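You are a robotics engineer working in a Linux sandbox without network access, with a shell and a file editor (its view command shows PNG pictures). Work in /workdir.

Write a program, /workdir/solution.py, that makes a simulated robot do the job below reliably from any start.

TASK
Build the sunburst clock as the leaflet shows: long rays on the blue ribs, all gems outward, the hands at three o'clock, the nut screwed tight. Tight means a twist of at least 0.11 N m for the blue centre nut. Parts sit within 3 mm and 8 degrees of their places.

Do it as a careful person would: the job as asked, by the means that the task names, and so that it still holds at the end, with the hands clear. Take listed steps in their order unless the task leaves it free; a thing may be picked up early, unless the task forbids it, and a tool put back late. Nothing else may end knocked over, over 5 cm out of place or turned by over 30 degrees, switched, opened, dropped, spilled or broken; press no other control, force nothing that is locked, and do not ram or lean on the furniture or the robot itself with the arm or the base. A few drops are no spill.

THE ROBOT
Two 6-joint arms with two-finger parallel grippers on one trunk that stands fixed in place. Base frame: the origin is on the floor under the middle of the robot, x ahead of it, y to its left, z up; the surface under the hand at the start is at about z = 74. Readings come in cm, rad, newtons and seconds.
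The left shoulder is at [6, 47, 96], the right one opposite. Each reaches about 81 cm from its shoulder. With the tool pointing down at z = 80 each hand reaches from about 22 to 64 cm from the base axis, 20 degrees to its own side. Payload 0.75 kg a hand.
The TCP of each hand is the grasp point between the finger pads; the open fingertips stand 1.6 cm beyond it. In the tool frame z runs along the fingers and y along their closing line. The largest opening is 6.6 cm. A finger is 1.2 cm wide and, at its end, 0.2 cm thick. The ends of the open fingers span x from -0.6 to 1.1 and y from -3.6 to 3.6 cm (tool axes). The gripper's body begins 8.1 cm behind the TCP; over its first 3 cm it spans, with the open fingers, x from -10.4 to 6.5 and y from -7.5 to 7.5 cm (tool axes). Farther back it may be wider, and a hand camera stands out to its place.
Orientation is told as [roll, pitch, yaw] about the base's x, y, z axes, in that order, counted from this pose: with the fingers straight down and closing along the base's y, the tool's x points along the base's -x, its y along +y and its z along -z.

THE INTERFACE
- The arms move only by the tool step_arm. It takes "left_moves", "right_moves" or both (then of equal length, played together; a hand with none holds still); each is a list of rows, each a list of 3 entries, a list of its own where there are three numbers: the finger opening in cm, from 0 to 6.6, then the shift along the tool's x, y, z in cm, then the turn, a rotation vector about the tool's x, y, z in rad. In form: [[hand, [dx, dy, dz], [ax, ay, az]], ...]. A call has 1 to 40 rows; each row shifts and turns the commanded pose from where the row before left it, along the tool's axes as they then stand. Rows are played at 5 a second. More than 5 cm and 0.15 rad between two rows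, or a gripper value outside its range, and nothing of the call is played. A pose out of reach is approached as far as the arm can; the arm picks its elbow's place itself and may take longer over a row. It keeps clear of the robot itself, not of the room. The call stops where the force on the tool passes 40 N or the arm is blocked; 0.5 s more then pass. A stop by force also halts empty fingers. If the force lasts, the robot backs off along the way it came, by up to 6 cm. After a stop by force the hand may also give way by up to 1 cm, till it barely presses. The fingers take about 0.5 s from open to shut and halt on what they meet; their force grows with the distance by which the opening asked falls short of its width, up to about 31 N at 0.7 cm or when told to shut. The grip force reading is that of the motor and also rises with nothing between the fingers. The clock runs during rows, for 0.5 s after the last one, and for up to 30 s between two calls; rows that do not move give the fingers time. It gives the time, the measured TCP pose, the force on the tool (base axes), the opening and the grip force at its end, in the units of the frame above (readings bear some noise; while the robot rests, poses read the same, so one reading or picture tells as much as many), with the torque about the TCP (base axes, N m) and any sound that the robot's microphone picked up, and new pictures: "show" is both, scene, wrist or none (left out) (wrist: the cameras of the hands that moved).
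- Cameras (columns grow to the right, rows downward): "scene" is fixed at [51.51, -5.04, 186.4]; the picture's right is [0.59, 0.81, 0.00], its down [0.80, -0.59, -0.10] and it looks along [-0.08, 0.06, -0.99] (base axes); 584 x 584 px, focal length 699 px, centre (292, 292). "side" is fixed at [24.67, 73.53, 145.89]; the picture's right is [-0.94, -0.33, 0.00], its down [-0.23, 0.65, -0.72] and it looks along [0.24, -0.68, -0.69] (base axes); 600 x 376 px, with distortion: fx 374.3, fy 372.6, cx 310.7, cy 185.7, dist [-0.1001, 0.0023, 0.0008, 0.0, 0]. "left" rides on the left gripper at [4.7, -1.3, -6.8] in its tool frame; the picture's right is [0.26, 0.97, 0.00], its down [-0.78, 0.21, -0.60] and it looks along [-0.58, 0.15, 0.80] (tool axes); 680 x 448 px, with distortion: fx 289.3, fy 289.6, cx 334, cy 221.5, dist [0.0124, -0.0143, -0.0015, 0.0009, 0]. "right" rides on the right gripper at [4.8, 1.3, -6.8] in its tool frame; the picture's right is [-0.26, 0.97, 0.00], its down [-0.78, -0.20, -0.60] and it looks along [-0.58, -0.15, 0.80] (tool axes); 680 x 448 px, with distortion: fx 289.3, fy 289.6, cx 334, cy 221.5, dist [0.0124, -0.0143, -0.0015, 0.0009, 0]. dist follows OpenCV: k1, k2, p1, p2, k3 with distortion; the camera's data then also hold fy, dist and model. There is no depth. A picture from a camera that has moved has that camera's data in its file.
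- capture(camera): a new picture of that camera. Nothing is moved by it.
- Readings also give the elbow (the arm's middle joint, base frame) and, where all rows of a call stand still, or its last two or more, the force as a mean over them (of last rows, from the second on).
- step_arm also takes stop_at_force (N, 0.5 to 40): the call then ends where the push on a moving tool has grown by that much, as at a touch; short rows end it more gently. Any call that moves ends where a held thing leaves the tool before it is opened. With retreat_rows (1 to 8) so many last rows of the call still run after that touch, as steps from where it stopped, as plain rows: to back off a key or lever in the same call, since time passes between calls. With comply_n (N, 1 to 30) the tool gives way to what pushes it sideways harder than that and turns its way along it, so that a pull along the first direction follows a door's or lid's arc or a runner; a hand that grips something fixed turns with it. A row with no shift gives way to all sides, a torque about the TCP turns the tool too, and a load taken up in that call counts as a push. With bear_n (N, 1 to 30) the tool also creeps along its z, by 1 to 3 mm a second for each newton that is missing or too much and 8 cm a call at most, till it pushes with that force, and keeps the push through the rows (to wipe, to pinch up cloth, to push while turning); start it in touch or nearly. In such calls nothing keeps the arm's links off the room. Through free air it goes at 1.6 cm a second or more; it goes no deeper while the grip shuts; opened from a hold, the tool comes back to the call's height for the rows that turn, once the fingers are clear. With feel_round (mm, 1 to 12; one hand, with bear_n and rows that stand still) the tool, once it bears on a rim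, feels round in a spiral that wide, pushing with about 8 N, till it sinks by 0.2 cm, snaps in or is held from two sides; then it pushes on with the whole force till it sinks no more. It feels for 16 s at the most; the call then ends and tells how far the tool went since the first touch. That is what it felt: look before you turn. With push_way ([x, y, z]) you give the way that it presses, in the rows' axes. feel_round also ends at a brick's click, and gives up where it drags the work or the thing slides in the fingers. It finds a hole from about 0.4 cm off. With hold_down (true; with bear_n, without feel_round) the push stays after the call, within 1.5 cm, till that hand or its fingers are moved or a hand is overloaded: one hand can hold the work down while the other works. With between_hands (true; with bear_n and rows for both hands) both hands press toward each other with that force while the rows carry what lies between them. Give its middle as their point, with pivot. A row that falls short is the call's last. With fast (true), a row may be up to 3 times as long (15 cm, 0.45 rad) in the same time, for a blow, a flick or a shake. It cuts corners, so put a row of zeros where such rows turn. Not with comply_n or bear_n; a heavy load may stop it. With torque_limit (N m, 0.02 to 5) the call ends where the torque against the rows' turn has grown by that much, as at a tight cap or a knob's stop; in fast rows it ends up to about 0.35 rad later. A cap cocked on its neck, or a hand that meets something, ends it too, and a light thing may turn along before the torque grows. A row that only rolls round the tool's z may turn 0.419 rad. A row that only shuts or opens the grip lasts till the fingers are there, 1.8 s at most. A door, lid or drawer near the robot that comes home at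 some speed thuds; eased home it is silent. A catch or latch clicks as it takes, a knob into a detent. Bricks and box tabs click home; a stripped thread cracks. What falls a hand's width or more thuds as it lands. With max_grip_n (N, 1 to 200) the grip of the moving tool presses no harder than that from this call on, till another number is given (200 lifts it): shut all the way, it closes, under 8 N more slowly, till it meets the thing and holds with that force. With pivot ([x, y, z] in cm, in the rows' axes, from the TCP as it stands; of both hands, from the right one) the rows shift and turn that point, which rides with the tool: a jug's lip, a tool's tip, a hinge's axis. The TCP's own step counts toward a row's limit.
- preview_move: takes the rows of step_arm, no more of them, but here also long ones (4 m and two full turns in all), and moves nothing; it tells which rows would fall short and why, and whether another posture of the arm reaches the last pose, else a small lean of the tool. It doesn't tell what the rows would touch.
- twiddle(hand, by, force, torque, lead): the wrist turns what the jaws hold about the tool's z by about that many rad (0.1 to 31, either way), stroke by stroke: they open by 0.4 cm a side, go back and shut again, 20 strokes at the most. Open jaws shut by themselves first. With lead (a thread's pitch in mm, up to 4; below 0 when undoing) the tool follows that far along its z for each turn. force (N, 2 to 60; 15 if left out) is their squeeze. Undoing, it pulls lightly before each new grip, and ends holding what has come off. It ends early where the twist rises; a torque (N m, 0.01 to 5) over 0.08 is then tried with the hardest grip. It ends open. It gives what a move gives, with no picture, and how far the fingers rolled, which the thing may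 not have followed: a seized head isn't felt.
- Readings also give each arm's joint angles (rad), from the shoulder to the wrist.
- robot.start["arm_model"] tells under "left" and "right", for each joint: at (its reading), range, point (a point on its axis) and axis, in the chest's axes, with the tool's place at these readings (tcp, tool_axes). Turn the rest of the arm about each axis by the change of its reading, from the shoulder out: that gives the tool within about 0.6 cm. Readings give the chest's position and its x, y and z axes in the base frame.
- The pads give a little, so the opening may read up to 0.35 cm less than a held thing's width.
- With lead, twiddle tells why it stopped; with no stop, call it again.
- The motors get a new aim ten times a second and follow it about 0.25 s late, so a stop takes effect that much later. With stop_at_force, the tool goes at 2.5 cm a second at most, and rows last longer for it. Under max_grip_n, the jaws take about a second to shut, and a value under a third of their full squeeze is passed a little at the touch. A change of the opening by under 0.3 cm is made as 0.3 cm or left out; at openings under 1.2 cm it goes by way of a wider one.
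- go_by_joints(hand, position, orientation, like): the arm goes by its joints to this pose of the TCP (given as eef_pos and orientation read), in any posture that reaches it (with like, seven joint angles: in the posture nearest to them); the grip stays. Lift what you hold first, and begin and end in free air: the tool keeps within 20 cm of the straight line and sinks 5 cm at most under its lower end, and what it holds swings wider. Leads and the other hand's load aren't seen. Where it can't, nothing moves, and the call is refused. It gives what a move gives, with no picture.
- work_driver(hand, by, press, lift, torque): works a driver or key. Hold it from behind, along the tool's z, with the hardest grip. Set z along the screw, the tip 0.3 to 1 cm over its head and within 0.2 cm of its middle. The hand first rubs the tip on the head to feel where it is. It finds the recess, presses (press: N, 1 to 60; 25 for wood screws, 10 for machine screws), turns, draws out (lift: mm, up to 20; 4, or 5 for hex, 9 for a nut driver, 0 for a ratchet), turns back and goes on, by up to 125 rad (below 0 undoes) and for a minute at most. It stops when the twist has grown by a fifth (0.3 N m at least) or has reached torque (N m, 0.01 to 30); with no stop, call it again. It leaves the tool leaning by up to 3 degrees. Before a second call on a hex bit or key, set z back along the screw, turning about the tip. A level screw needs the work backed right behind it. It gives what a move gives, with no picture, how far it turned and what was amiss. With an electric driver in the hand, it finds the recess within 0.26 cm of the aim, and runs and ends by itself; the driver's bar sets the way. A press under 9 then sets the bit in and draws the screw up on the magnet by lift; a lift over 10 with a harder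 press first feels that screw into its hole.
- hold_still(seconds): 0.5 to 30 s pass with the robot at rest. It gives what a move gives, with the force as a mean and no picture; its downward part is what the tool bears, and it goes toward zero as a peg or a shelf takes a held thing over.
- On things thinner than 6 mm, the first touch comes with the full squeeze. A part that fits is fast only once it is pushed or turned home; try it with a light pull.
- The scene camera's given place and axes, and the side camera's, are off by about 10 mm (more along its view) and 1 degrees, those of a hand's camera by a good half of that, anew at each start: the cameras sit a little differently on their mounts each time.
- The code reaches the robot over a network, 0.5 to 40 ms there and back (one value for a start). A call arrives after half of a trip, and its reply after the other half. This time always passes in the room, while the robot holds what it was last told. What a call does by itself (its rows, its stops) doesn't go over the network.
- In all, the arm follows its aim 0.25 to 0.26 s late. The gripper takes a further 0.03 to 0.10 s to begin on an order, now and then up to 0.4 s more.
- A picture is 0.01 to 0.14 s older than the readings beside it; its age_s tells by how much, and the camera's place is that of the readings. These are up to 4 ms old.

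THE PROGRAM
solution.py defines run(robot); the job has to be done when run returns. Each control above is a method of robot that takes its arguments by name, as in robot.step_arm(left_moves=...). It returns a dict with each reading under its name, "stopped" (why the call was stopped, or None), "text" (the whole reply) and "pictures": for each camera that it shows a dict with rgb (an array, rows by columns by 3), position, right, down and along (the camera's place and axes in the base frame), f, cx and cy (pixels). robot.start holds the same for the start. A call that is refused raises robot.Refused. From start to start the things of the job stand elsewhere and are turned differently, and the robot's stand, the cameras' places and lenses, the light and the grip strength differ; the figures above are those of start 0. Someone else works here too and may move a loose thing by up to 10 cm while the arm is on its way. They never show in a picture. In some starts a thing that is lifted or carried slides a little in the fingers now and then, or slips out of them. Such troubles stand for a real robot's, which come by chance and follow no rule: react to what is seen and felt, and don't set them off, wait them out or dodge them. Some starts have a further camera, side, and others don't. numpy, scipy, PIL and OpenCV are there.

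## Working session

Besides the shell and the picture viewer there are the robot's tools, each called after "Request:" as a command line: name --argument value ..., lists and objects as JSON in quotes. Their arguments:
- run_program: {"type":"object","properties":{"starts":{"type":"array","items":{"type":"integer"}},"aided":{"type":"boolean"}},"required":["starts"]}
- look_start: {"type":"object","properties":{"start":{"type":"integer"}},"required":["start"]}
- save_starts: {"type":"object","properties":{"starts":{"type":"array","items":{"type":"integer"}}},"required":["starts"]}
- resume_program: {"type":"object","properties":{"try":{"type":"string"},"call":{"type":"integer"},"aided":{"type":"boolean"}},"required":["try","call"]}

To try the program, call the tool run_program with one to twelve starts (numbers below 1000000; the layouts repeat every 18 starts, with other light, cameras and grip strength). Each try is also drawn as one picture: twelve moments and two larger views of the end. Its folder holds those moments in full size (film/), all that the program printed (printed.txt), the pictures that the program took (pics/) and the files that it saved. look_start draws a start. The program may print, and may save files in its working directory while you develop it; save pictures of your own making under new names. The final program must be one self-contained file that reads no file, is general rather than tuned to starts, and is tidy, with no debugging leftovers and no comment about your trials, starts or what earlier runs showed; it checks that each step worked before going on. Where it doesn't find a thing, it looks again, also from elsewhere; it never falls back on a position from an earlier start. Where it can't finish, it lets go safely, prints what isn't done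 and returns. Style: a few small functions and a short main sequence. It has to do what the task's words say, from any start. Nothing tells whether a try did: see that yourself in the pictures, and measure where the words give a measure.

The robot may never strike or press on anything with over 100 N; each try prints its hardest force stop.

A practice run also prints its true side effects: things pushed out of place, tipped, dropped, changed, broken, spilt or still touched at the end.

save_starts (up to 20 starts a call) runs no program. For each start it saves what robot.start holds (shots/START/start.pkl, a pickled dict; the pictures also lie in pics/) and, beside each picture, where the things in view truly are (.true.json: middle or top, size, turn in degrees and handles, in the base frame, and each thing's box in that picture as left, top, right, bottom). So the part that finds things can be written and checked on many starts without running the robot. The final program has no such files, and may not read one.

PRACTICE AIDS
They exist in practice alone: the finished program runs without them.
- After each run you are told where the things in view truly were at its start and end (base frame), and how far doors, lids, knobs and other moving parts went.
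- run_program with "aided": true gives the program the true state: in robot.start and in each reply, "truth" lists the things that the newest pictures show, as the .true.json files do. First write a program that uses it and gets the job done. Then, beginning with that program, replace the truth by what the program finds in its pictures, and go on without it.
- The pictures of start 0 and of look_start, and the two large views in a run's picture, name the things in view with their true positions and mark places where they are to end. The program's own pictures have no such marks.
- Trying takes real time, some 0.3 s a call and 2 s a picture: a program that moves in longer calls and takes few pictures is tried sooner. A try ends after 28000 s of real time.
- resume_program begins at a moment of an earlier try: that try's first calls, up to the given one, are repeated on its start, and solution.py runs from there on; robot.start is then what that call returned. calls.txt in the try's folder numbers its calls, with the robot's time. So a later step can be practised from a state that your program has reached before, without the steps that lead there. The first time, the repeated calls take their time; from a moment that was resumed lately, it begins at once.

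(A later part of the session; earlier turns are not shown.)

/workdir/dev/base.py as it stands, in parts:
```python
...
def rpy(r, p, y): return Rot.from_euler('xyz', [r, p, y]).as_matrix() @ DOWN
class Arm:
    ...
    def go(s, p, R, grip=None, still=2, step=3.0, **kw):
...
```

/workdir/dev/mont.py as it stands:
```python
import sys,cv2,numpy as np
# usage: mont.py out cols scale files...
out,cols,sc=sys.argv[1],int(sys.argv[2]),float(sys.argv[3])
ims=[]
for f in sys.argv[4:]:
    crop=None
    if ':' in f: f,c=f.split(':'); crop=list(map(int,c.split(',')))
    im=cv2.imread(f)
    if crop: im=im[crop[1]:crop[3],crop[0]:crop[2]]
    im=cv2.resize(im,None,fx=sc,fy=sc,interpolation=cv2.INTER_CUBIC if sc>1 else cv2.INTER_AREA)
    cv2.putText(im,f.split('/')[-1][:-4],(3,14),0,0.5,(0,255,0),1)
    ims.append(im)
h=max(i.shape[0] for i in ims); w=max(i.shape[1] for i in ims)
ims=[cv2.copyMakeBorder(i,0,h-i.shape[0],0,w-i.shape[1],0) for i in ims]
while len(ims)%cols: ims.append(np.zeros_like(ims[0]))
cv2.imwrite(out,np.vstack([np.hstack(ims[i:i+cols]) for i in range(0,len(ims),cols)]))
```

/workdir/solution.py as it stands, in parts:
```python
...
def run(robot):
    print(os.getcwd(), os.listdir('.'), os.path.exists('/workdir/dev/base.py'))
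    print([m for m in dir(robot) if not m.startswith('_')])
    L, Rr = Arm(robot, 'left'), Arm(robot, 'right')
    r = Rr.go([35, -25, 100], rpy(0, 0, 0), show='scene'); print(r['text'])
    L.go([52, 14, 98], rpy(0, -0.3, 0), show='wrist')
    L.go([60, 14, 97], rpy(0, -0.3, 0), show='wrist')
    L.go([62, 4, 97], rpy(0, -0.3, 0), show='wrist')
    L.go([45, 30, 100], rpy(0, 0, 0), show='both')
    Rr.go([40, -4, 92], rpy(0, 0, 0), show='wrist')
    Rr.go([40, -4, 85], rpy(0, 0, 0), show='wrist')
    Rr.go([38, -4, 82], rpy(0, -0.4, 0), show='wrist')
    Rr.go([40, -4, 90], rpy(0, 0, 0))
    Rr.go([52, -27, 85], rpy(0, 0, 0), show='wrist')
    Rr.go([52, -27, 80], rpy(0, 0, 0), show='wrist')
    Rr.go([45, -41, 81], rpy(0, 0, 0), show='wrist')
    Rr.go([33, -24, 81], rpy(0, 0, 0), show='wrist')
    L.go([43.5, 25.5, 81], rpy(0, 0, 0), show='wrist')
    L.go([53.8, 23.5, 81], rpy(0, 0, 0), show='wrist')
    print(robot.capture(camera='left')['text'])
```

View /workdir/pics/m.png

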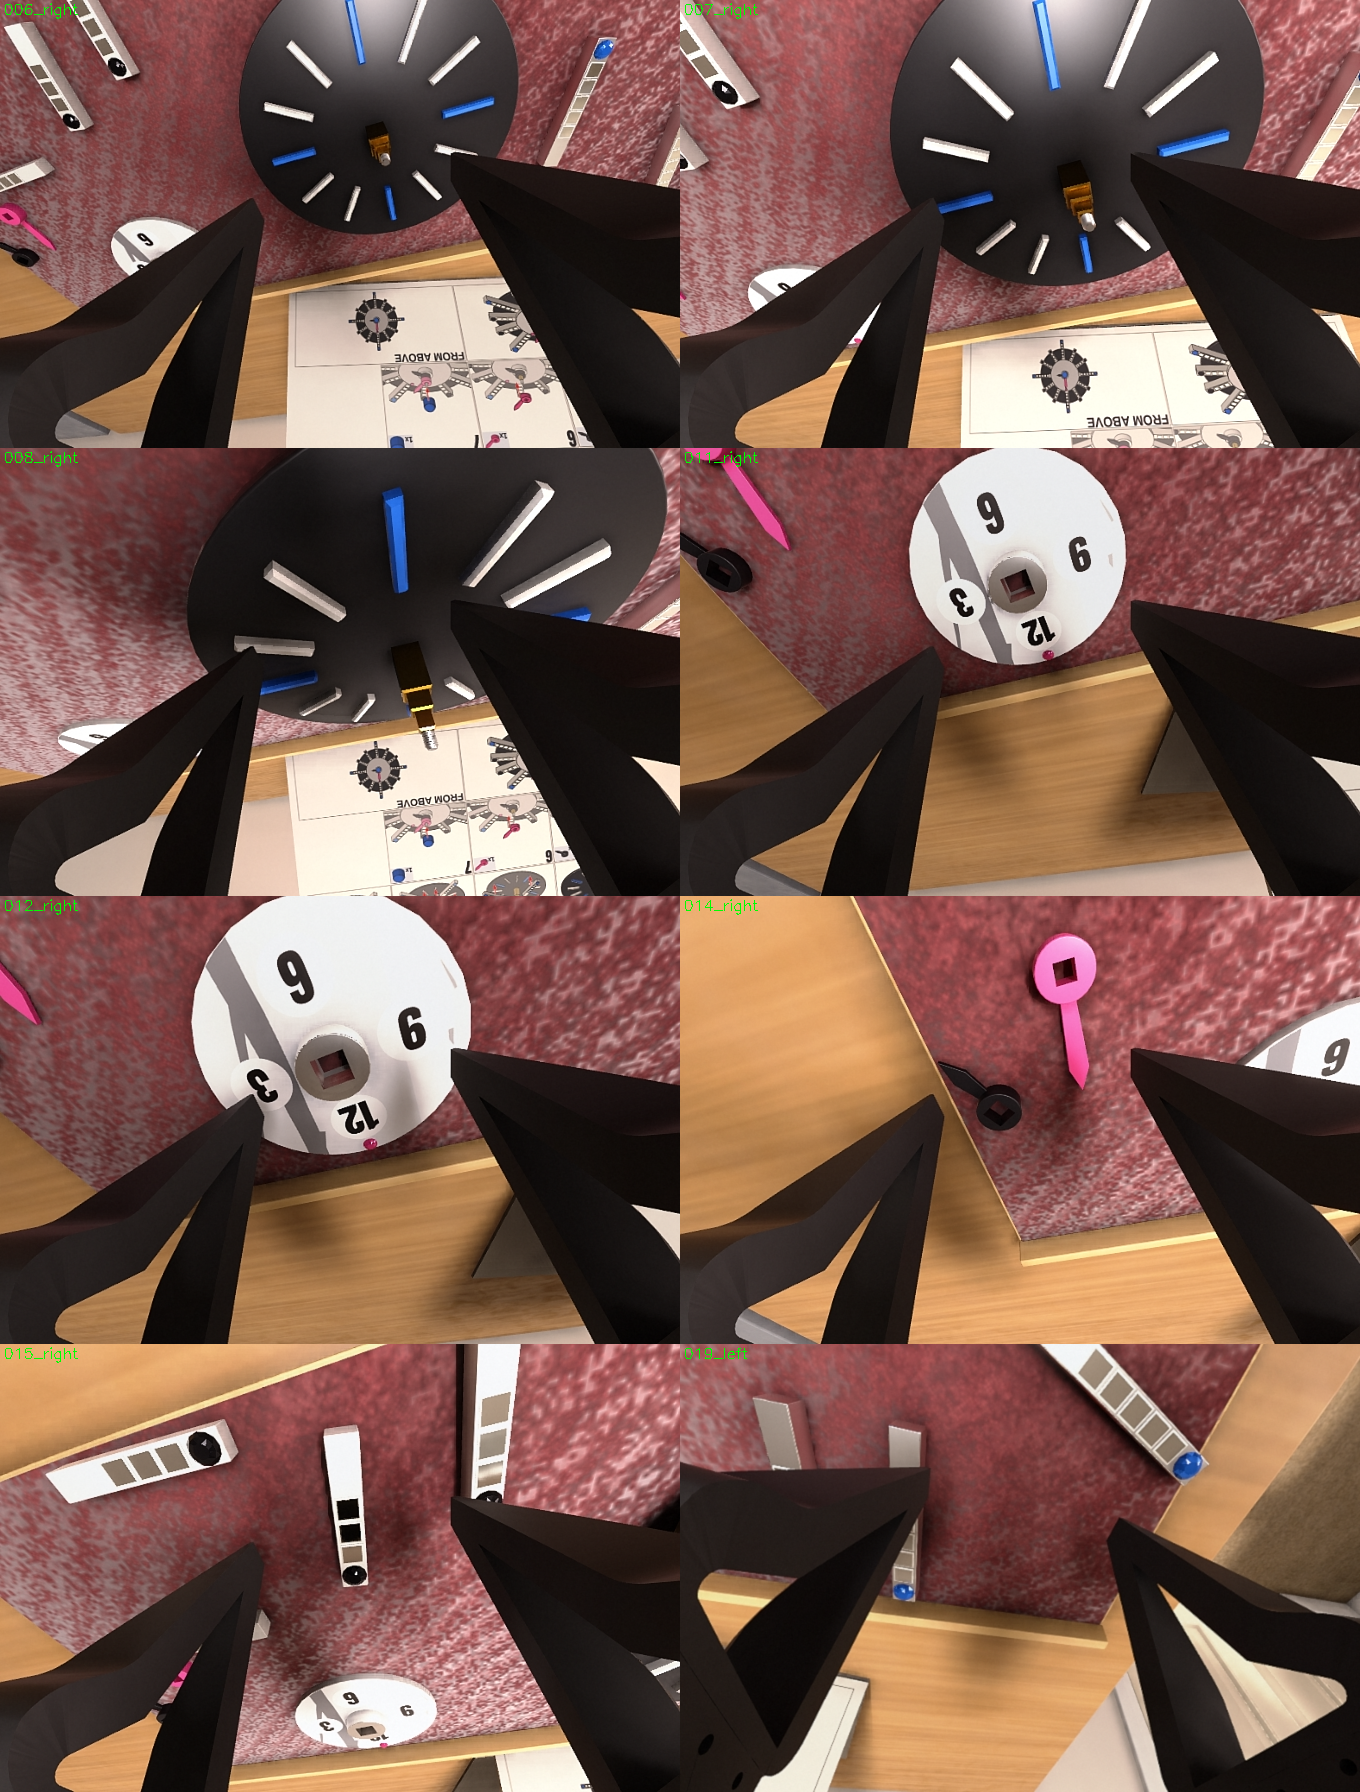

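```bash
cd /workdir; cat >> dev/base.py <<'E'
def look(arm, cam_pos, target, roll=0.0, **kw):
    pass
E
cat dev/base.py > solution.py; cat >> solution.py <<'E'
def run(robot):
    L, Rr = Arm(robot, 'left'), Arm(robot, 'right')
    for t in robot.start['truth']:
        if t['tilt']: print(t)
    Rr.go([35, -25, 100], rpy(0, 0, 0), show='scene')
    # leaflet
    L.go([55, 20, 103], rpy(0, -1.0, -0.2), show='wrist')
    L.go([63, 14, 104], rpy(0, -1.1, -0.3), show='wrist')
    L.go([60, 14, 96], rpy(0, -1.1, -0.3), show='wrist')
    L.go([64, 6, 104], rpy(0, -1.1, -0.3), show='wrist')
    L.go([45, 30, 100], rpy(0, 0, 0))
    Rr.go([55, -10, 103], rpy(0, -1.0, 0), show='wrist')
    Rr.go([61, -6, 104], rpy(0, -1.1, 0), show='wrist')
    Rr.go([58, -4, 96], rpy(0, -1.1, 0), show='wrist')
    Rr.go([56, -6, 88], rpy(0, -1.1, 0), show='wrist')
    Rr.go([40, -25, 100], rpy(0, 0, 0))
    # side-lying rays
    for yaw, d in ((1.0, 1), (-1.9, 1)):
        f = np.array([np.cos(yaw), np.sin(yaw), 0])
        L.go(np.array([53, 39, 86]) , rpy(0, 0, yaw*0.8))
        L.go(np.array([53, 39, 80]) , rpy(0, -0.3, yaw*0.8), show='wrist')
        L.go(np.array([53, 39, 86]) , rpy(0, 0, yaw*0.8))
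    for yaw in (0.0, 1.5, -1.5):
        L.go(np.array([26, 36, 86]) , rpy(0, 0, yaw))
        L.go(np.array([26, 36, 79]) , rpy(0, -0.3, yaw), show='wrist')
        L.go(np.array([26, 36, 86]) , rpy(0, 0, yaw))
    for yaw in (0.0, 1.5, -1.5):
        Rr.go(np.array([26, -26, 86]) , rpy(0, 0, yaw))
        Rr.go(np.array([26, -26, 79]) , rpy(0, -0.3, yaw), show='wrist')
        Rr.go(np.array([26, -26, 86]) , rpy(0, 0, yaw))
E
```

```text
(no output)
```

Request:
run_program --starts '[7]' --aided true

```text
start 7: the program ran to its end; ended at 78 s after 35 calls; force stops 0; side effects: none; picture: runs/003_start7/film.png
truly, at the start (base frame, cm): long ray middle [53.4, 38.8, 74.6], turned 79.0 degrees; short ray middle [34.9, -43.2, 75.8], turned -78.0 degrees; short ray middle [40.4, -36.4, 75.8], turned -3.0 degrees; long ray middle [53.8, 23.5, 75.8], turned -91.0 degrees; short ray middle [34.7, -29.5, 75.8], turned 173.0 degrees; short ray middle [25.8, -26.5, 74.6], turned 25.0 degrees; long ray middle [53.8, 18.5, 75.8], turned -90.0 degrees; short ray middle [26.2, 36.5, 74.6], turned -15.0 degrees; short ray middle [34.5, 23.5, 75.8], turned -91.0 degrees; long ray middle [50.4, 15.2, 75.8], turned 93.0 degrees; short ray middle [31.0, 16.7, 75.8], turned -69.0 degrees; short ray middle [33.3, 10.2, 75.8], turned 119.0 degrees; clock dial middle [53.2, -29.0, 75.7], turned 169.0 degrees; hour hand middle [46.5, -48.9, 75.4], turned 108.0 degrees; minute hand middle [44.2, -43.5, 75.4], turned -90.0 degrees; blue centre nut middle [42.4, 26.6, 76.1], turned 162.0 degrees
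truly, at the end (base frame, cm): long ray middle [53.4, 38.8, 74.6], turned 79.0 degrees; short ray middle [34.9, -43.2, 75.8], turned -78.0 degrees; short ray middle [40.4, -36.4, 75.8], turned -3.0 degrees; long ray middle [53.8, 23.5, 75.8], turned -91.0 degrees; short ray middle [34.7, -29.5, 75.8], turned 173.0 degrees; short ray middle [25.8, -26.5, 74.6], turned 25.0 degrees; long ray middle [53.8, 18.5, 75.8], turned -90.0 degrees; short ray middle [26.2, 36.5, 74.6], turned -15.0 degrees; short ray middle [34.5, 23.5, 75.8], turned -91.0 degrees; long ray middle [50.4, 15.2, 75.8], turned 93.0 degrees; short ray middle [31.0, 16.7, 75.8], turned -69.0 degrees; short ray middle [33.3, 10.2, 75.8], turned 119.0 degrees; clock dial middle [53.2, -29.0, 75.7], turned 169.0 degrees; hour hand middle [46.5, -48.9, 75.4], turned 108.0 degrees; minute hand middle [44.2, -43.5, 75.4], turned -90.0 degrees; blue centre nut middle [42.4, 26.6, 76.1], turned 162.0 degrees
.2] F [-6.8, 1.2, 1.1] op 6.6 None t 26.0
left cmd [53. 39. 80.] err [ 0.22 -0.06  0.6 ] rot [-0.5 -0.4  0.1] F [0.5, -0.1, 2.2] op 6.6 None t 27.5
left cmd [53. 39. 86.] err [-0.19 -0.03 -0.99] rot [-0.1  1.3  0.2] F [-0.4, 0.6, -3.3] op 6.6 None t 29.0
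left cmd [53. 39. 86.] err [-0.17 -0.06 -0.88] rot [-0.1  1.2  0.4] F [1.8, -1.2, -2.7] op 6.6 None t 33.4
left cmd [53. 39. 80.] err [ 0.32 -0.27  0.53] rot [-0.2 -0.2  0.1] F [1.9, 0.1, 2.7] op 6.6 None t 34.9
left cmd [53. 39. 86.] err [-0.27  0.01 -1.12] rot [-0.4  1.6  0.1] F [0.3, 0.5, -4.3] op 6.6 None t 36.4
left cmd [26. 36. 86.] err [ 0.07 -0.23 -0.14] rot [-0.2  0.3  0. ] F [5.4, -2.3, -1.1] op 6.6 None t 39.6
left cmd [26. 36. 79.] err [ 0.38 -0.43  0.19] rot [-0.5 -0.6 -0. ] F [0.4, -1.3, 1.4] op 6.6 None t 41.2
left cmd [26. 36. 86.] err [-0.27  0.18 -0.46] rot [ 0.2  0.5 -0. ] F [0.3, -0.1, -3.9] op 6.6 None t 42.9
left cmd [26. 36. 86.] err [-0.1  -0.05 -0.12] rot [0.1 0.2 0.2] F [2.3, -0.7, -3.5] op 6.6 None t 46.0
left cmd [26. 36. 79.] err [0.07 0.11 0.12] rot [-0.3 -0.5 -0. ] F [-2.2, 2.1, 1.3] op 6.6 None t 47.6
left cmd [26. 36. 86.] err [ 0.12 -0.27  0.02] rot [-0.3 -0.2 -0.1] F [3.8, -3.1, -1.6] op 6.6 None t 49.1
left cmd [26. 36. 86.] err [ 0.14 -0.12 -0.03] rot [-0.1 -0.3  0.2] F [5.0, -3.0, -0.3] op 6.6 None t 54.5
left cmd [26. 36. 79.] err [ 0.52 -0.44  0.31] rot [-0.8 -0.5  0.1] F [1.0, -0.4, 3.3] op 6.6 None t 56.0
left cmd [26. 36. 86.] err [ 0.08 -0.1  -0.59] rot [0.2 0.5 0.2] F [0.7, 0.1, -4.6] op 6.6 None t 57.5
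right cmd [ 26. -26.  86.] err [-0.03 -0.06 -0.09] rot [ 0.2  0.3 -0.1] F [4.8, 4.2, -2.3] op 6.6 None t 59.9
right cmd [ 26. -26.  79.] err [0.27 0.36 0.58] rot [ 0.9 -0.5 -0.3] F [1.2, 1.2, 2.5] op 6.6 None t 61.4
right cmd [ 26. -26.  86.] err [-0.28 -0.21 -0.36] rot [-0.2  0.4 -0.1] F [0.0, 0.6, -4.8] op 6.6 None t 63.0
right cmd [ 26. -26.  86.] err [-0.17  0.08 -0.17] rot [ 0.1  0.4 -0.3] F [0.2, -0.1, -1.4] op 6.6 None t 66.1
right cmd [ 26. -26.  79.] err [0.07 0.6  0.28] rot [ 0.9 -0.4  0.3] F [1.7, 0.9, 2.4] op 6.6 None t 67.7
right cmd [ 26. -26.  86.] err [-0.34 -0.37 -0.34] rot [-0.2  0.4 -0.1] F [0.8, 0.3, -4.5] op 6.6 None t 69.3
right cmd [ 26. -26.  86.] err [-0.09  0.03  0.01] rot [0.2 0.1 0.2] F [-1.2, -1.8, -0.1] op 6.6 None t 74.6
right cmd [ 26. -26.  79.] err [0.03 0.15 0.2 ] rot [ 0.7 -0.2 -0.1] F [-2.5, -3.8, 1.8] op 6.6 None t 76.2
right cmd [ 26. -26.  86.] err [-0.07  0.37 -0.17] rot [0.3 0.1 0.2] F [4.4, 4.0, -2.1] op 6.6 None t 77.7
```

```bash
cd /workdir; P=runs/003_start7/pics; ls $P | grep png | tr '\n' ' '; head -14 runs/003_start7/printed.txt | cut -c1-220; python3 - <<'E'
import cv2,glob,numpy as np
fs=[f for f in sorted(glob.glob('runs/003_start7/pics/*.png')) if '000' not in f.split('/')[-1] and 'scene' not in f]
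ims=[cv2.imread(f)[::-1,::-1] for f in fs[:8]]
cv2.imwrite('pics/m.png',np.vstack([np.hstack(ims[i:i+2]) for i in range(0,8,2)]))
E
```

```text
000_left.png 000_right.png 000_scene.png 000_side.png 001_scene.png 002_left.png 003_left.png 004_left.png 006_left.png 008_right.png 010_right.png 011_right.png 012_right.png 016_left.png 020_left.png 024_left.png 028_left.png 033_left.png 037_right.png 041_right.png 045_right.png {'name': 'long ray', 'centre': [53.4, 38.8, 74.6], 'size': [1.3, 9.8, 1.5], 'yaw': 79.0, 'tilt': 90, 'foot_top_z': [74.0, 75.3]}
{'name': 'short ray', 'centre': [25.8, -26.5, 74.6], 'size': [1.3, 7.3, 1.5], 'yaw': 25.0, 'tilt': 90, 'foot_top_z': [74.0, 75.3]}
{'name': 'short ray', 'centre': [26.2, 36.5, 74.6], 'size': [1.3, 7.3, 1.5], 'yaw': -15.0, 'tilt': 90, 'foot_top_z': [74.0, 75.3]}
right cmd [ 35. -25. 100.] err [-0.17  0.2  -0.01] rot [-0.2  0.4 -0.1] F [6.3, 5.5, 1.0] op 6.6 None t 2.6
left cmd [ 55.  20. 103.] err [0.   0.07 0.57] rot [-0.1 -0.1  0.1] F [-1.3, 0.9, 2.2] op 6.6 None t 5.1
left cmd [ 63.  14. 104.] err [-0.2  -0.01 -0.08] rot [-0.   0.4  0.2] F [-7.2, 5.5, -1.1] op 6.6 None t 6.9
left cmd [60. 14. 96.] err [ 0.34 -0.18  0.81] rot [-0.2 -0.3  0.1] F [-0.4, -0.9, 2.8] op 6.6 None t 8.4
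left cmd [ 64.   6. 104.] err [ 0.04  0.15 -0.06] rot [ 0.2  0.4 -0.1] F [-9.4, 8.8, -2.1] op 6.6 None t 10.2
left cmd [ 45.  30. 100.] err [ 0.5  -0.26 -0.82] rot [-0.   0.5  0.3] F [8.8, -3.8, 0.7] op 6.6 None t 13.3
right cmd [ 55. -10. 103.] err [-0.45 -0.16 -0.06] rot [ 0.2  0.8 -0. ] F [-5.3, -7.1, -0.3] op 6.6 None t 16.0
right cmd [ 61.  -6. 104.] err [-0.16  0.01 -0.04] rot [ 0.3  0.5 -0. ] F [-3.8, -4.5, 0.4] op 6.6 None t 17.6
right cmd [58. -4. 96.] err [0.12 0.15 0.3 ] rot [ 0.7  0.1 -0.2] F [-0.3, 1.3, 3.2] op 6.6 None t 19.1
right cmd [56. -6. 88.] err [0.38 0.17 0.52] rot [ 0.7  0.2 -0.4] F [-0.4, 1.1, 1.9] op 6.6 None t 20.7
right cmd [ 40. -25. 100.] err [-0.26  0.18 -0.99] rot [ 0.   1.2 -0.2] F [3.1, 1.2, -3.0] op 6.6 None t 23.6
```

View /workdir/pics/m.png

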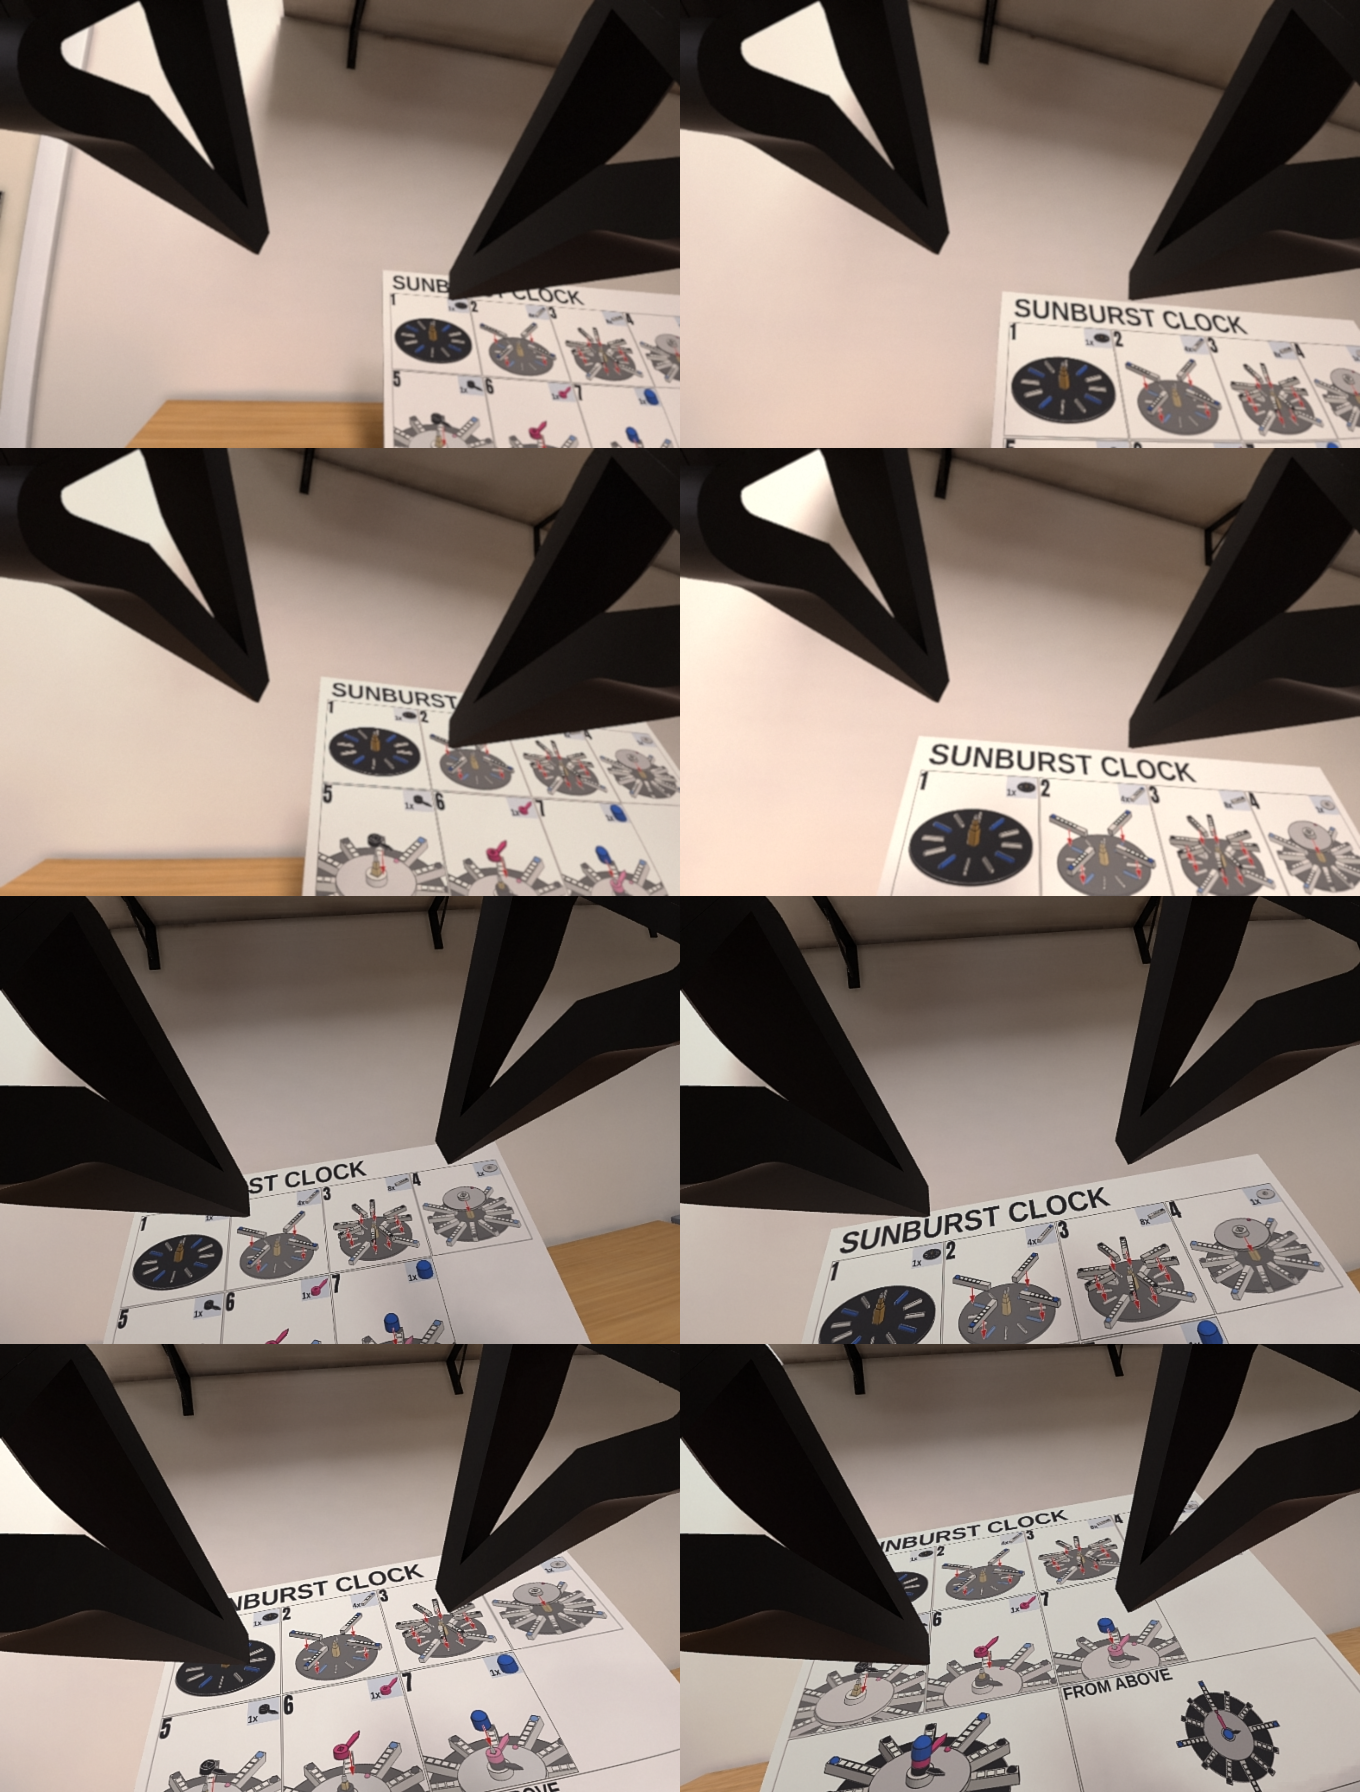

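```bash
cd /workdir; P=runs/003_start7/pics; python3 dev/mont.py pics/m.png 2 1 $P/016_left.png $P/020_left.png $P/024_left.png $P/028_left.png $P/037_right.png $P/041_right.png; python3 - <<'E'
import cv2
a=cv2.imread('/workdir/runs/003_start7/pics/012_right.png')[::-1,::-1][230:448,0:640]
cv2.imwrite('/workdir/pics/m2.png',cv2.resize(a,None,fx=2,fy=2,interpolation=cv2.INTER_CUBIC))
E
```

```text
(no output)
```

View /workdir/pics/m.png

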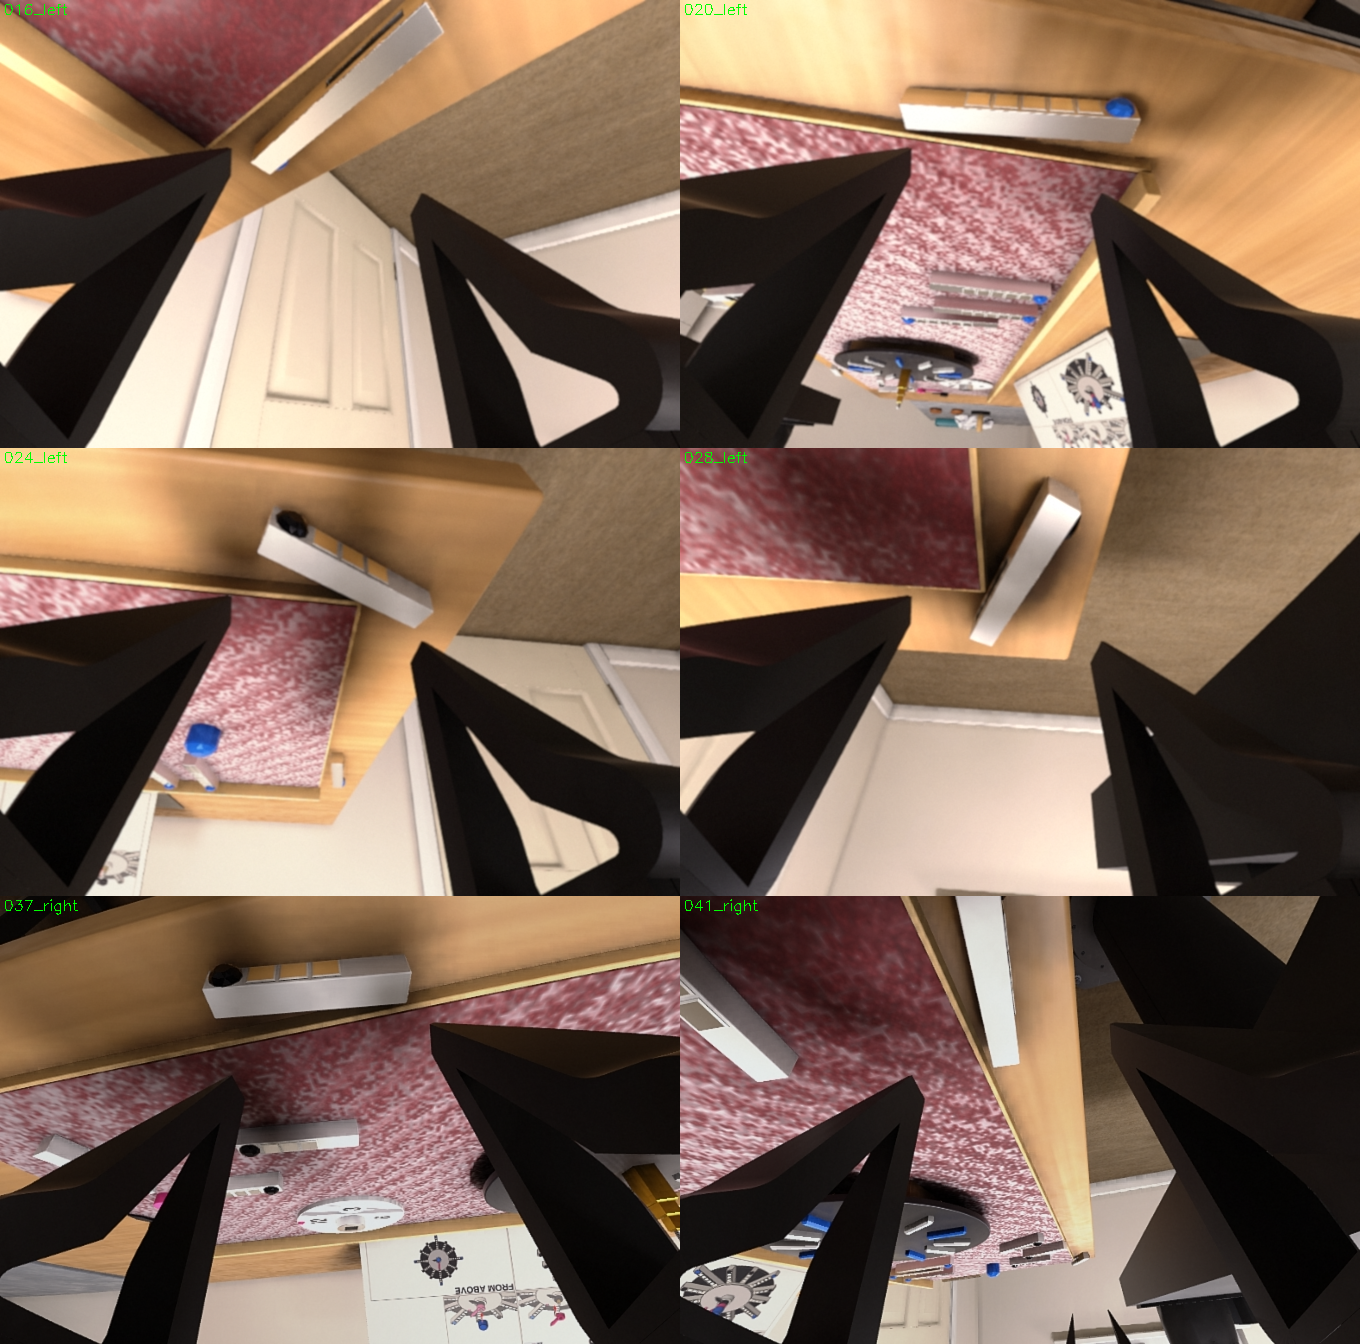

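View /workdir/pics/m2.png

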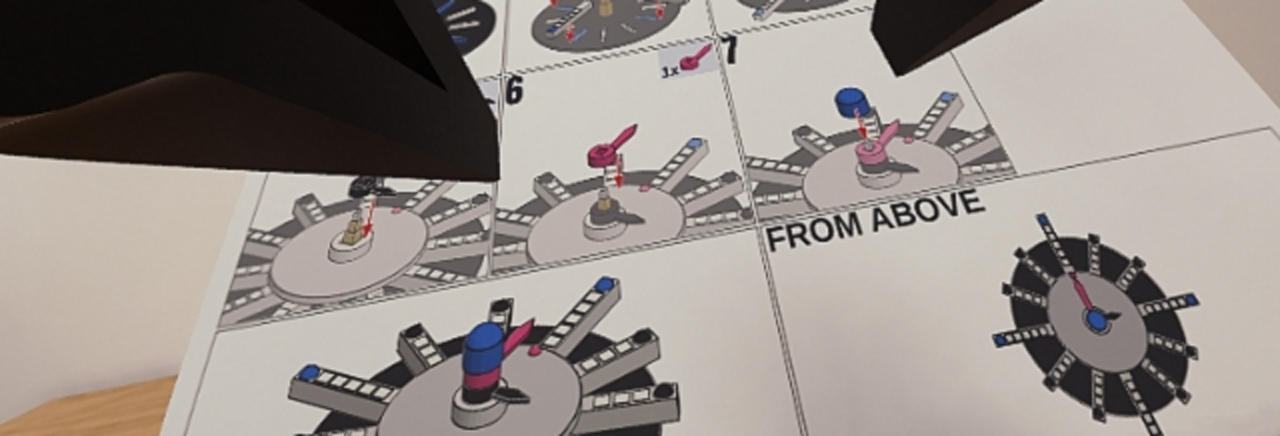

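```bash
cd /workdir; df -h . | tail -1; cat > dev/base.py <<'E'
import numpy as np, cv2, os, pickle, time
from scipy.spatial.transform import Rotation as Rot
DOWN = np.diag([-1.0, 1.0, -1.0])
def rpy(r, p, y): return Rot.from_euler('xyz', [r, p, y]).as_matrix() @ DOWN
def rv(v): return Rot.from_rotvec(v).as_matrix()
class Logged:
    """records every call and reply in log.pkl"""
    def __init__(s, robot):
        s.robot, s.start, s.Refused = robot, robot.start, robot.Refused
        s.f = open('log.pkl', 'wb'); s.n = 0; s.note = None; s.put('start', {}, robot.start)
    def put(s, name, kw, r):
        r = dict(r); pics = {}
        for c, p in (r.get('pictures') or {}).items():
            p = dict(p); p['png'] = cv2.imencode('.png', p.pop('rgb')[:, :, ::-1])[1].tobytes(); pics[c] = p
        r['pictures'] = pics
        pickle.dump(dict(n=s.n, call=name, kw=kw, reply=r, note=s.note, wall=time.time()), s.f); s.f.flush(); s.n += 1; s.note = None
    def __getattr__(s, name):
        def call(**kw):
            r = getattr(s.robot, name)(**kw); s.put(name, kw, r); return r
        return call
class Arm:
    def __init__(s, robot, side):
        s.robot, s.side = robot, side
        s.take(robot.start); s.cp, s.cR = s.p.copy(), s.R.copy(); s.grip = 6.6
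    def take(s, r):
        s.r = r
        s.p = np.array(r[s.side + '_eef_pos']); s.R = rpy(*r[s.side + '_orientation'])
    def rows(s, p, R, grip, step=3.0, turn=0.14):
        p = np.array(p, float)
        w = Rot.from_matrix(s.cR.T @ R).as_rotvec()
        n = int(max(1, np.ceil(np.linalg.norm(p - s.cp) / step), np.ceil(np.linalg.norm(w) / turn)))
        out = []
        d = (p - s.cp) / n
        for i in range(n):
            out.append([grip, list(map(float, s.cR.T @ d)), list(map(float, w / n))])
            s.cR = s.cR @ rv(w / n)
        s.cp = p
        return out
    def go(s, p, R, grip=None, still=2, step=3.0, quiet=False, **kw):
        if grip is not None: s.grip = grip
        rows = s.rows(p, R, s.grip, step) + [[s.grip, [0, 0, 0], [0, 0, 0]]] * still
        while rows:
            s.robot.note = dict(side=s.side, cp=s.cp.copy(), cR=s.cR.copy())
            r = s.robot.step_arm(**{s.side + '_moves': rows[:40]}, **kw); rows = rows[40:]
        s.take(r)
        extra = [l for l in r['text'].split('\n') if not l.startswith(('left', 'right', 'chest', 'time'))]
        if not quiet or extra: print(s.robot.n - 1, s.side, np.round(s.cp, 1), 'err', np.round(s.p - s.cp, 2), 'F', r[s.side + '_wrist_force'], 'op', r[s.side + '_opening'], r['stopped'], extra)
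        if np.linalg.norm(s.p - s.cp) > 2: s.cp, s.cR = s.p.copy(), s.R.copy()
        return r
def tool(head, tilt=0.0, lean=None):
    """fingers down, tool's -x toward head; tilt>0 swings the fingers toward lean (default head)"""
    lean = head if lean is None else lean
    return rv(np.array([np.sin(lean), -np.cos(lean), 0]) * tilt) @ rpy(0, 0, head)
def load(path):
    out = []
    with open(path + '/log.pkl', 'rb') as f:
        while True:
            try: out.append(pickle.load(f))
            except Exception: return out
def img(p): return cv2.imdecode(np.frombuffer(p['png'], np.uint8), 1)
E
cat dev/base.py > solution.py; cat >> solution.py <<'E'
def run(robot):
    robot = Logged(robot); t0 = time.time()
    L, Rr = Arm(robot, 'left'), Arm(robot, 'right')
    Rr.go([35, -25, 100], rpy(0, 0, 0), show='scene')
    for a in (L, Rr):
        for g in (4.0, 2.2, 1.3, 0.0, 6.6):
            a.go(a.cp, a.cR, grip=g, still=4, show='wrist', quiet=True)
    def pick(a, xy, z, head, op=3.5):
        a.go([*xy, 86], tool(head), grip=op)
        a.go([*xy, z + 3], tool(head), show='wrist')
        a.go([*xy, z], tool(head), show='wrist')
        a.go([*xy, z], tool(head), grip=0, still=6, show='wrist')
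        a.go([*xy, 90], tool(head), show='wrist')
    def back(a, xy, z, head):
        a.go([*xy, 90], tool(head)); a.go([*xy, z], tool(head)); a.go([*xy, z], tool(head), grip=4, still=4); a.go([*xy, 90], tool(head))
    def present(a, b):
        s = 1 if a is L else -1
        a.go([40, 15 * s, 97], rpy(-s * 0.8, 0, 0)); a.go([40, 5 * s, 97], rpy(-s * 1.57, 0, 0), show='wrist')
        b.go([40, -15 * s, 97], rpy(s * 0.8, 0, 0), grip=6.6); b.go([42, -1.5 * s, 97], rpy(s * 1.57, 0, 0), show='wrist')
        b.go([39, -1.0 * s, 98], rpy(s * 1.4, 0.3, 0), show='wrist')
        b.go([40, -1.0 * s, 96], rpy(s * 1.2, 0.2, 0), show='wrist')
        b.go([40, -15 * s, 97], rpy(s * 0.8, 0, 0))
        a.go([40, 15 * s, 97], rpy(-s * 0.8, 0, 0))
    for xy, z, head in (((53.8, 23.5), 76.3, 0), ((43.5, 25.5), 76.6, 0), ((36.4, 27.1), 76.3, 0.8)):
        pick(L, xy, z, head, 4.5); present(L, Rr); back(L, xy, z, head)
    for xy, z, head in (((52.3, -27.2), 76.8, 0), ((42.05, -38.5), 76.2, 0), ((46.9, -42.8), 76.2, 0.58)):
        pick(Rr, xy, z, head, 4.5); present(Rr, L); back(Rr, xy, z, head)
    print('wall', time.time() - t0)
E
```

```text
/dev/vda        252G  1.5G   80G   2% /
```

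Request:
run_program --starts '[0]' --aided true

```text
start 0: the program ran to its end; ended at 216 s after 113 calls; force stops 0; side effects: none; picture: runs/004_start0/film.png
truly, at the start (base frame, cm): long ray middle [46.2, 37.0, 75.8], turned -25.0 degrees; short ray middle [38.8, -34.0, 75.8], turned -179.0 degrees; short ray middle [28.7, -31.2, 75.8], turned -2.0 degrees; long ray middle [53.8, 28.5, 75.8], turned -91.0 degrees; short ray middle [33.3, -23.9, 75.8], turned -99.0 degrees; short ray middle [31.1, -18.0, 75.8], turned -92.0 degrees; long ray middle [53.8, 23.5, 75.8], turned -90.0 degrees; short ray middle [37.3, 40.6, 75.8], turned 51.0 degrees; short ray middle [36.4, 27.1, 75.8], turned -44.0 degrees; long ray middle [46.6, 14.0, 75.8], turned 76.0 degrees; short ray middle [27.7, 25.0, 75.8], turned -180.0 degrees; short ray middle [31.1, 21.5, 75.8], turned 2.0 degrees; clock dial middle [52.3, -27.2, 75.7], turned -84.0 degrees; hour hand middle [46.1, -43.3, 75.4], turned 123.0 degrees; minute hand middle [44.2, -38.5, 75.4], turned -90.0 degrees; blue centre nut middle [43.5, 25.5, 76.1], turned -90.0 degrees
truly, at the end (base frame, cm): long ray middle [46.2, 37.0, 75.8], turned -25.0 degrees; short ray middle [38.8, -34.0, 75.8], turned -179.0 degrees; short ray middle [28.7, -31.1, 75.8], turned -2.0 degrees; long ray middle [53.8, 28.5, 75.8], turned -91.0 degrees; short ray middle [33.3, -23.9, 75.8], turned -99.0 degrees; short ray middle [31.2, -18.0, 75.8], turned -92.0 degrees; long ray middle [50.5, 18.0, 75.8], turned -85.0 degrees; short ray middle [37.3, 40.6, 75.8], turned 51.0 degrees; short ray middle [36.7, 26.8, 75.8], turned -48.0 degrees; long ray middle [46.6, 14.0, 75.8], turned 76.0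 degrees; short ray middle [27.7, 25.0, 75.8], turned -180.0 degrees; short ray middle [31.1, 21.6, 75.8], turned 2.0 degrees; clock dial middle [52.4, -26.7, 75.7], turned -84.0 degrees; hour hand middle [45.8, -43.0, 75.4], turned 122.0 degrees; minute hand middle [44.0, -38.0, 75.4], turned -88.0 degrees; blue centre nut middle [43.4, 25.3, 76.1], turned -90.0 degrees
 []
85 right [ 40. -15.  97.] err [-0.45 -0.08  0.14] F [-5.0, -1.7, -0.3] op 2.06 None []
86 right [40. -5. 97.] err [-0.16 -0.05  0.25] F [-4.2, -2.4, 3.3] op 2.06 None []
87 left [40. 15. 97.] err [-0.01  0.04 -0.45] F [2.6, -2.2, -1.3] op 6.6 None []
88 left [42.   1.5 97. ] err [-0.04  0.06 -0.15] F [-4.5, 2.7, 1.9] op 6.6 None []
89 left [39.  1. 98.] err [ 0.14 -0.2  -1.08] F [5.8, -5.5, -5.0] op 6.6 None []
90 left [40.  1. 96.] err [-0.28  0.17 -1.14] F [-0.4, 1.8, -3.6] op 6.6 None []
91 left [40. 15. 97.] err [ 0.29 -0.11 -0.68] F [6.8, -4.2, -2.3] op 6.6 None []
92 right [ 40. -15.  97.] err [-0.3   0.06 -0.85] F [0.8, 1.1, -5.1] op 2.06 None []
93 right [ 42.  -38.5  90. ] err [-0.12  0.19  0.43] F [0.5, 0.9, 2.1] op 2.06 None []
94 right [ 42.  -38.5  76.2] err [-0.02  0.32  0.42] F [0.8, -0.3, 9.3] op 2.06 None []
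95 right [ 42.  -38.5  76.2] err [-0.04  0.4   0.44] F [-1.3, 0.1, 0.4] op 3.94 None []
96 right [ 42.  -38.5  90. ] err [-0.71  0.25 -0.78] F [0.6, 0.8, -4.7] op 3.94 None []
97 right [ 46.9 -42.8  86. ] err [-0.57  0.35 -0.03] F [-5.4, -0.3, 2.1] op 4.54 None []
98 right [ 46.9 -42.8  79.2] err [-0.04  0.4   0.16] F [1.3, 1.0, 2.6] op 4.54 None []
99 right [ 46.9 -42.8  76.2] err [0.11 0.39 0.42] F [-1.5, -0.9, 12.5] op 4.54 None []
100 right [ 46.9 -42.8  76.2] err [0.23 0.17 0.42] F [0.2, -1.1, 12.2] op 2.06 None []
101 right [ 46.9 -42.8  90. ] err [-0.6   0.43 -1.11] F [0.8, 0.1, -4.6] op 2.06 None []
102 right [ 40. -15.  97.] err [-0.15 -0.04 -0.63] F [6.4, 3.0, -1.8] op 2.06 None []
103 right [40. -5. 97.] err [-0.26  0.    0.05] F [-5.3, -3.1, 2.8] op 2.06 None []
104 left [40. 15. 97.] err [ 0.08 -0.01 -0.51] F [1.2, -1.0, 0.0] op 6.6 None []
105 left [42.   1.5 97. ] err [0.05 0.01 0.02] F [-5.4, 3.5, 2.1] op 6.6 None []
106 left [39.  1. 98.] err [ 0.27 -0.01 -0.93] F [7.1, -4.8, -4.1] op 6.6 None []
107 left [40.  1. 96.] err [-0.17  0.17 -0.68] F [-1.7, 2.2, -1.3] op 6.6 None []
108 left [40. 15. 97.] err [ 0.09 -0.16 -0.48] F [7.3, -4.3, -1.8] op 6.6 None []
109 right [ 40. -15.  97.] err [-0.37  0.07 -0.86] F [-0.6, 0.1, -4.3] op 2.06 None []
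110 right [ 46.9 -42.8  90. ] err [-0.38  0.3   0.03] F [-2.2, -0.3, 1.9] op 2.06 None []
111 right [ 46.9 -42.8  76.2] err [-0.02  0.37  0.41] F [-1.2, -0.8, 11.4] op 2.06 None []
112 right [ 46.9 -42.8  76.2] err [0.   0.43 0.41] F [2.0, 0.8, -0.3] op 3.94 None []
113 right [ 46.9 -42.8  90. ] err [-0.55  0.29 -1.22] F [0.3, 0.3, -4.8] op 3.94 None []
wall 257.6038627624512
```

```bash
cd /workdir; grep -n "^1[2-9] \|^2[0-9] " runs/004_start0/printed.txt | cut -c1-150| head -8; cat > dev/lm.py <<'E'
import sys; sys.path.insert(0,'/workdir/dev')
from base import *
# lm.py run cols scale n[:cam][:crop] ...
log=load(sys.argv[1]); cols=int(sys.argv[2]); sc=float(sys.argv[3]); ims=[]
for a in sys.argv[4:]:
    a=a.split(':'); e=log[int(a[0])]; pics=e['reply']['pictures']
    cam=a[1] if len(a)>1 and a[1] else list(pics)[-1]
    im=img(pics[cam])
    if len(a)>2: c=list(map(int,a[2].split(','))); im=im[c[1]:c[3],c[0]:c[2]]
    im=cv2.resize(im,None,fx=sc,fy=sc,interpolation=cv2.INTER_CUBIC if sc>1 else cv2.INTER_AREA)
    cv2.putText(im,f'{a[0]} {cam}',(3,14),0,0.5,(0,255,0),1); ims.append(im)
h=max(i.shape[0] for i in ims); w=max(i.shape[1] for i in ims)
ims=[cv2.copyMakeBorder(i,0,h-i.shape[0],0,w-i.shape[1],0) for i in ims]
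while len(ims)%cols: ims.append(np.zeros_like(ims[0]))
cv2.imwrite('/workdir/pics/m.png',np.vstack([np.hstack(ims[i:i+cols]) for i in range(0,len(ims),cols)]))
E
python3 - <<'E'
import sys; sys.path.insert(0,'/workdir/dev')
from base import *
log=load('/workdir/runs/004_start0')
A=np.array([[1,log[i]['reply']['time']-log[i-1]['reply']['time'],len(log[i]['reply']['pictures'])] for i in range(2,len(log))]); b=np.array([log[i]['wall']-log[i-1]['wall'] for i in range(2,len(log))])
print(np.linalg.lstsq(A,b,rcond=None)[0])
print([(e['n'],list(e['reply']['pictures'])[0][0]) for e in log if e['reply']['pictures']])
E
python3 dev/lm.py runs/004_start0 4 1 37::150,0,500,260 38::150,0,500,260 39::150,0,500,260 15::150,0,500,260 54::150,0,500,260 55::150,0,500,260 56::150,0,500,260 49::150,0,500,260 71::150,0,500,260 72::150,0,500,260 73::150,0,500,260 66::150,0,500,260 88::150,0,500,260 89::150,0,500,260 90::150,0,500,260 83::150,0,500,260 105::150,0,500,260 106::150,0,500,260 107::150,0,500,260 100::150,0,500,260
```

```text
2:12 left [53.8 23.5 86. ] err [-0.03 -0.11  0.07] F [-10.0, 3.9, -0.1] op 4.49 None []
3:13 left [53.8 23.5 79.3] err [ 0.22 -0.14  0.45] F [1.0, -0.2, 2.9] op 4.49 None []
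4:14 left [53.8 23.5 76.3] err [ 0.22 -0.14  0.42] F [0.3, -0.2, 2.5] op 4.49 None []
5:15 left [53.8 23.5 76.3] err [ 0.01 -0.86  0.33] F [6.1, -6.3, 4.8] op 0.0 None []
6:16 left [53.8 23.5 90. ] err [-0.24  0.16 -1.5 ] F [0.9, -0.4, -4.7] op 0.0 None []
7:17 left [40. 15. 97.] err [-0.03  0.   -0.39] F [7.3, -3.4, -0.9] op 0.0 None []
8:18 left [40.  5. 97.] err [-0.13  0.21 -0.14] F [-4.1, 3.0, 2.6] op 0.0 None []
9:19 right [ 40. -15.  97.] err [-0.09  0.13  0.57] F [1.2, -0.1, 1.7] op 6.58 None []
[-0.1920919   1.05358857  0.88030853]
[(0, 's'), (1, 's'), (2, 'l'), (3, 'l'), (4, 'l'), (5, 'l'), (6, 'l'), (7, 'r'), (8, 'r'), (9, 'r'), (10, 'r'), (11, 'r'), (13, 'l'), (14, 'l'), (15, 'l'), (16, 'l'), (18, 'l'), (20, 'r'), (21, 'r'), (22, 'r'), (30, 'l'), (31, 'l'), (32, 'l'), (33, 'l'), (35, 'l'), (37, 'r'), (38, 'r'), (39, 'r'), (47, 'l'), (48, 'l'), (49, 'l'), (50, 'l'), (52, 'l'), (54, 'r'), (55, 'r'), (56, 'r'), (64, 'r'), (65, 'r'), (66, 'r'), (67, 'r'), (69, 'r'), (71, 'l'), (72, 'l'), (73, 'l'), (81, 'r'), (82, 'r'), (83, 'r'), (84, 'r'), (86, 'r'), (88, 'l'), (89, 'l'), (90, 'l'), (98, 'r'), (99, 'r'), (100, 'r'), (101, 'r'), (103, 'r'), (105, 'l'), (106, 'l'), (107, 'l')]
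```

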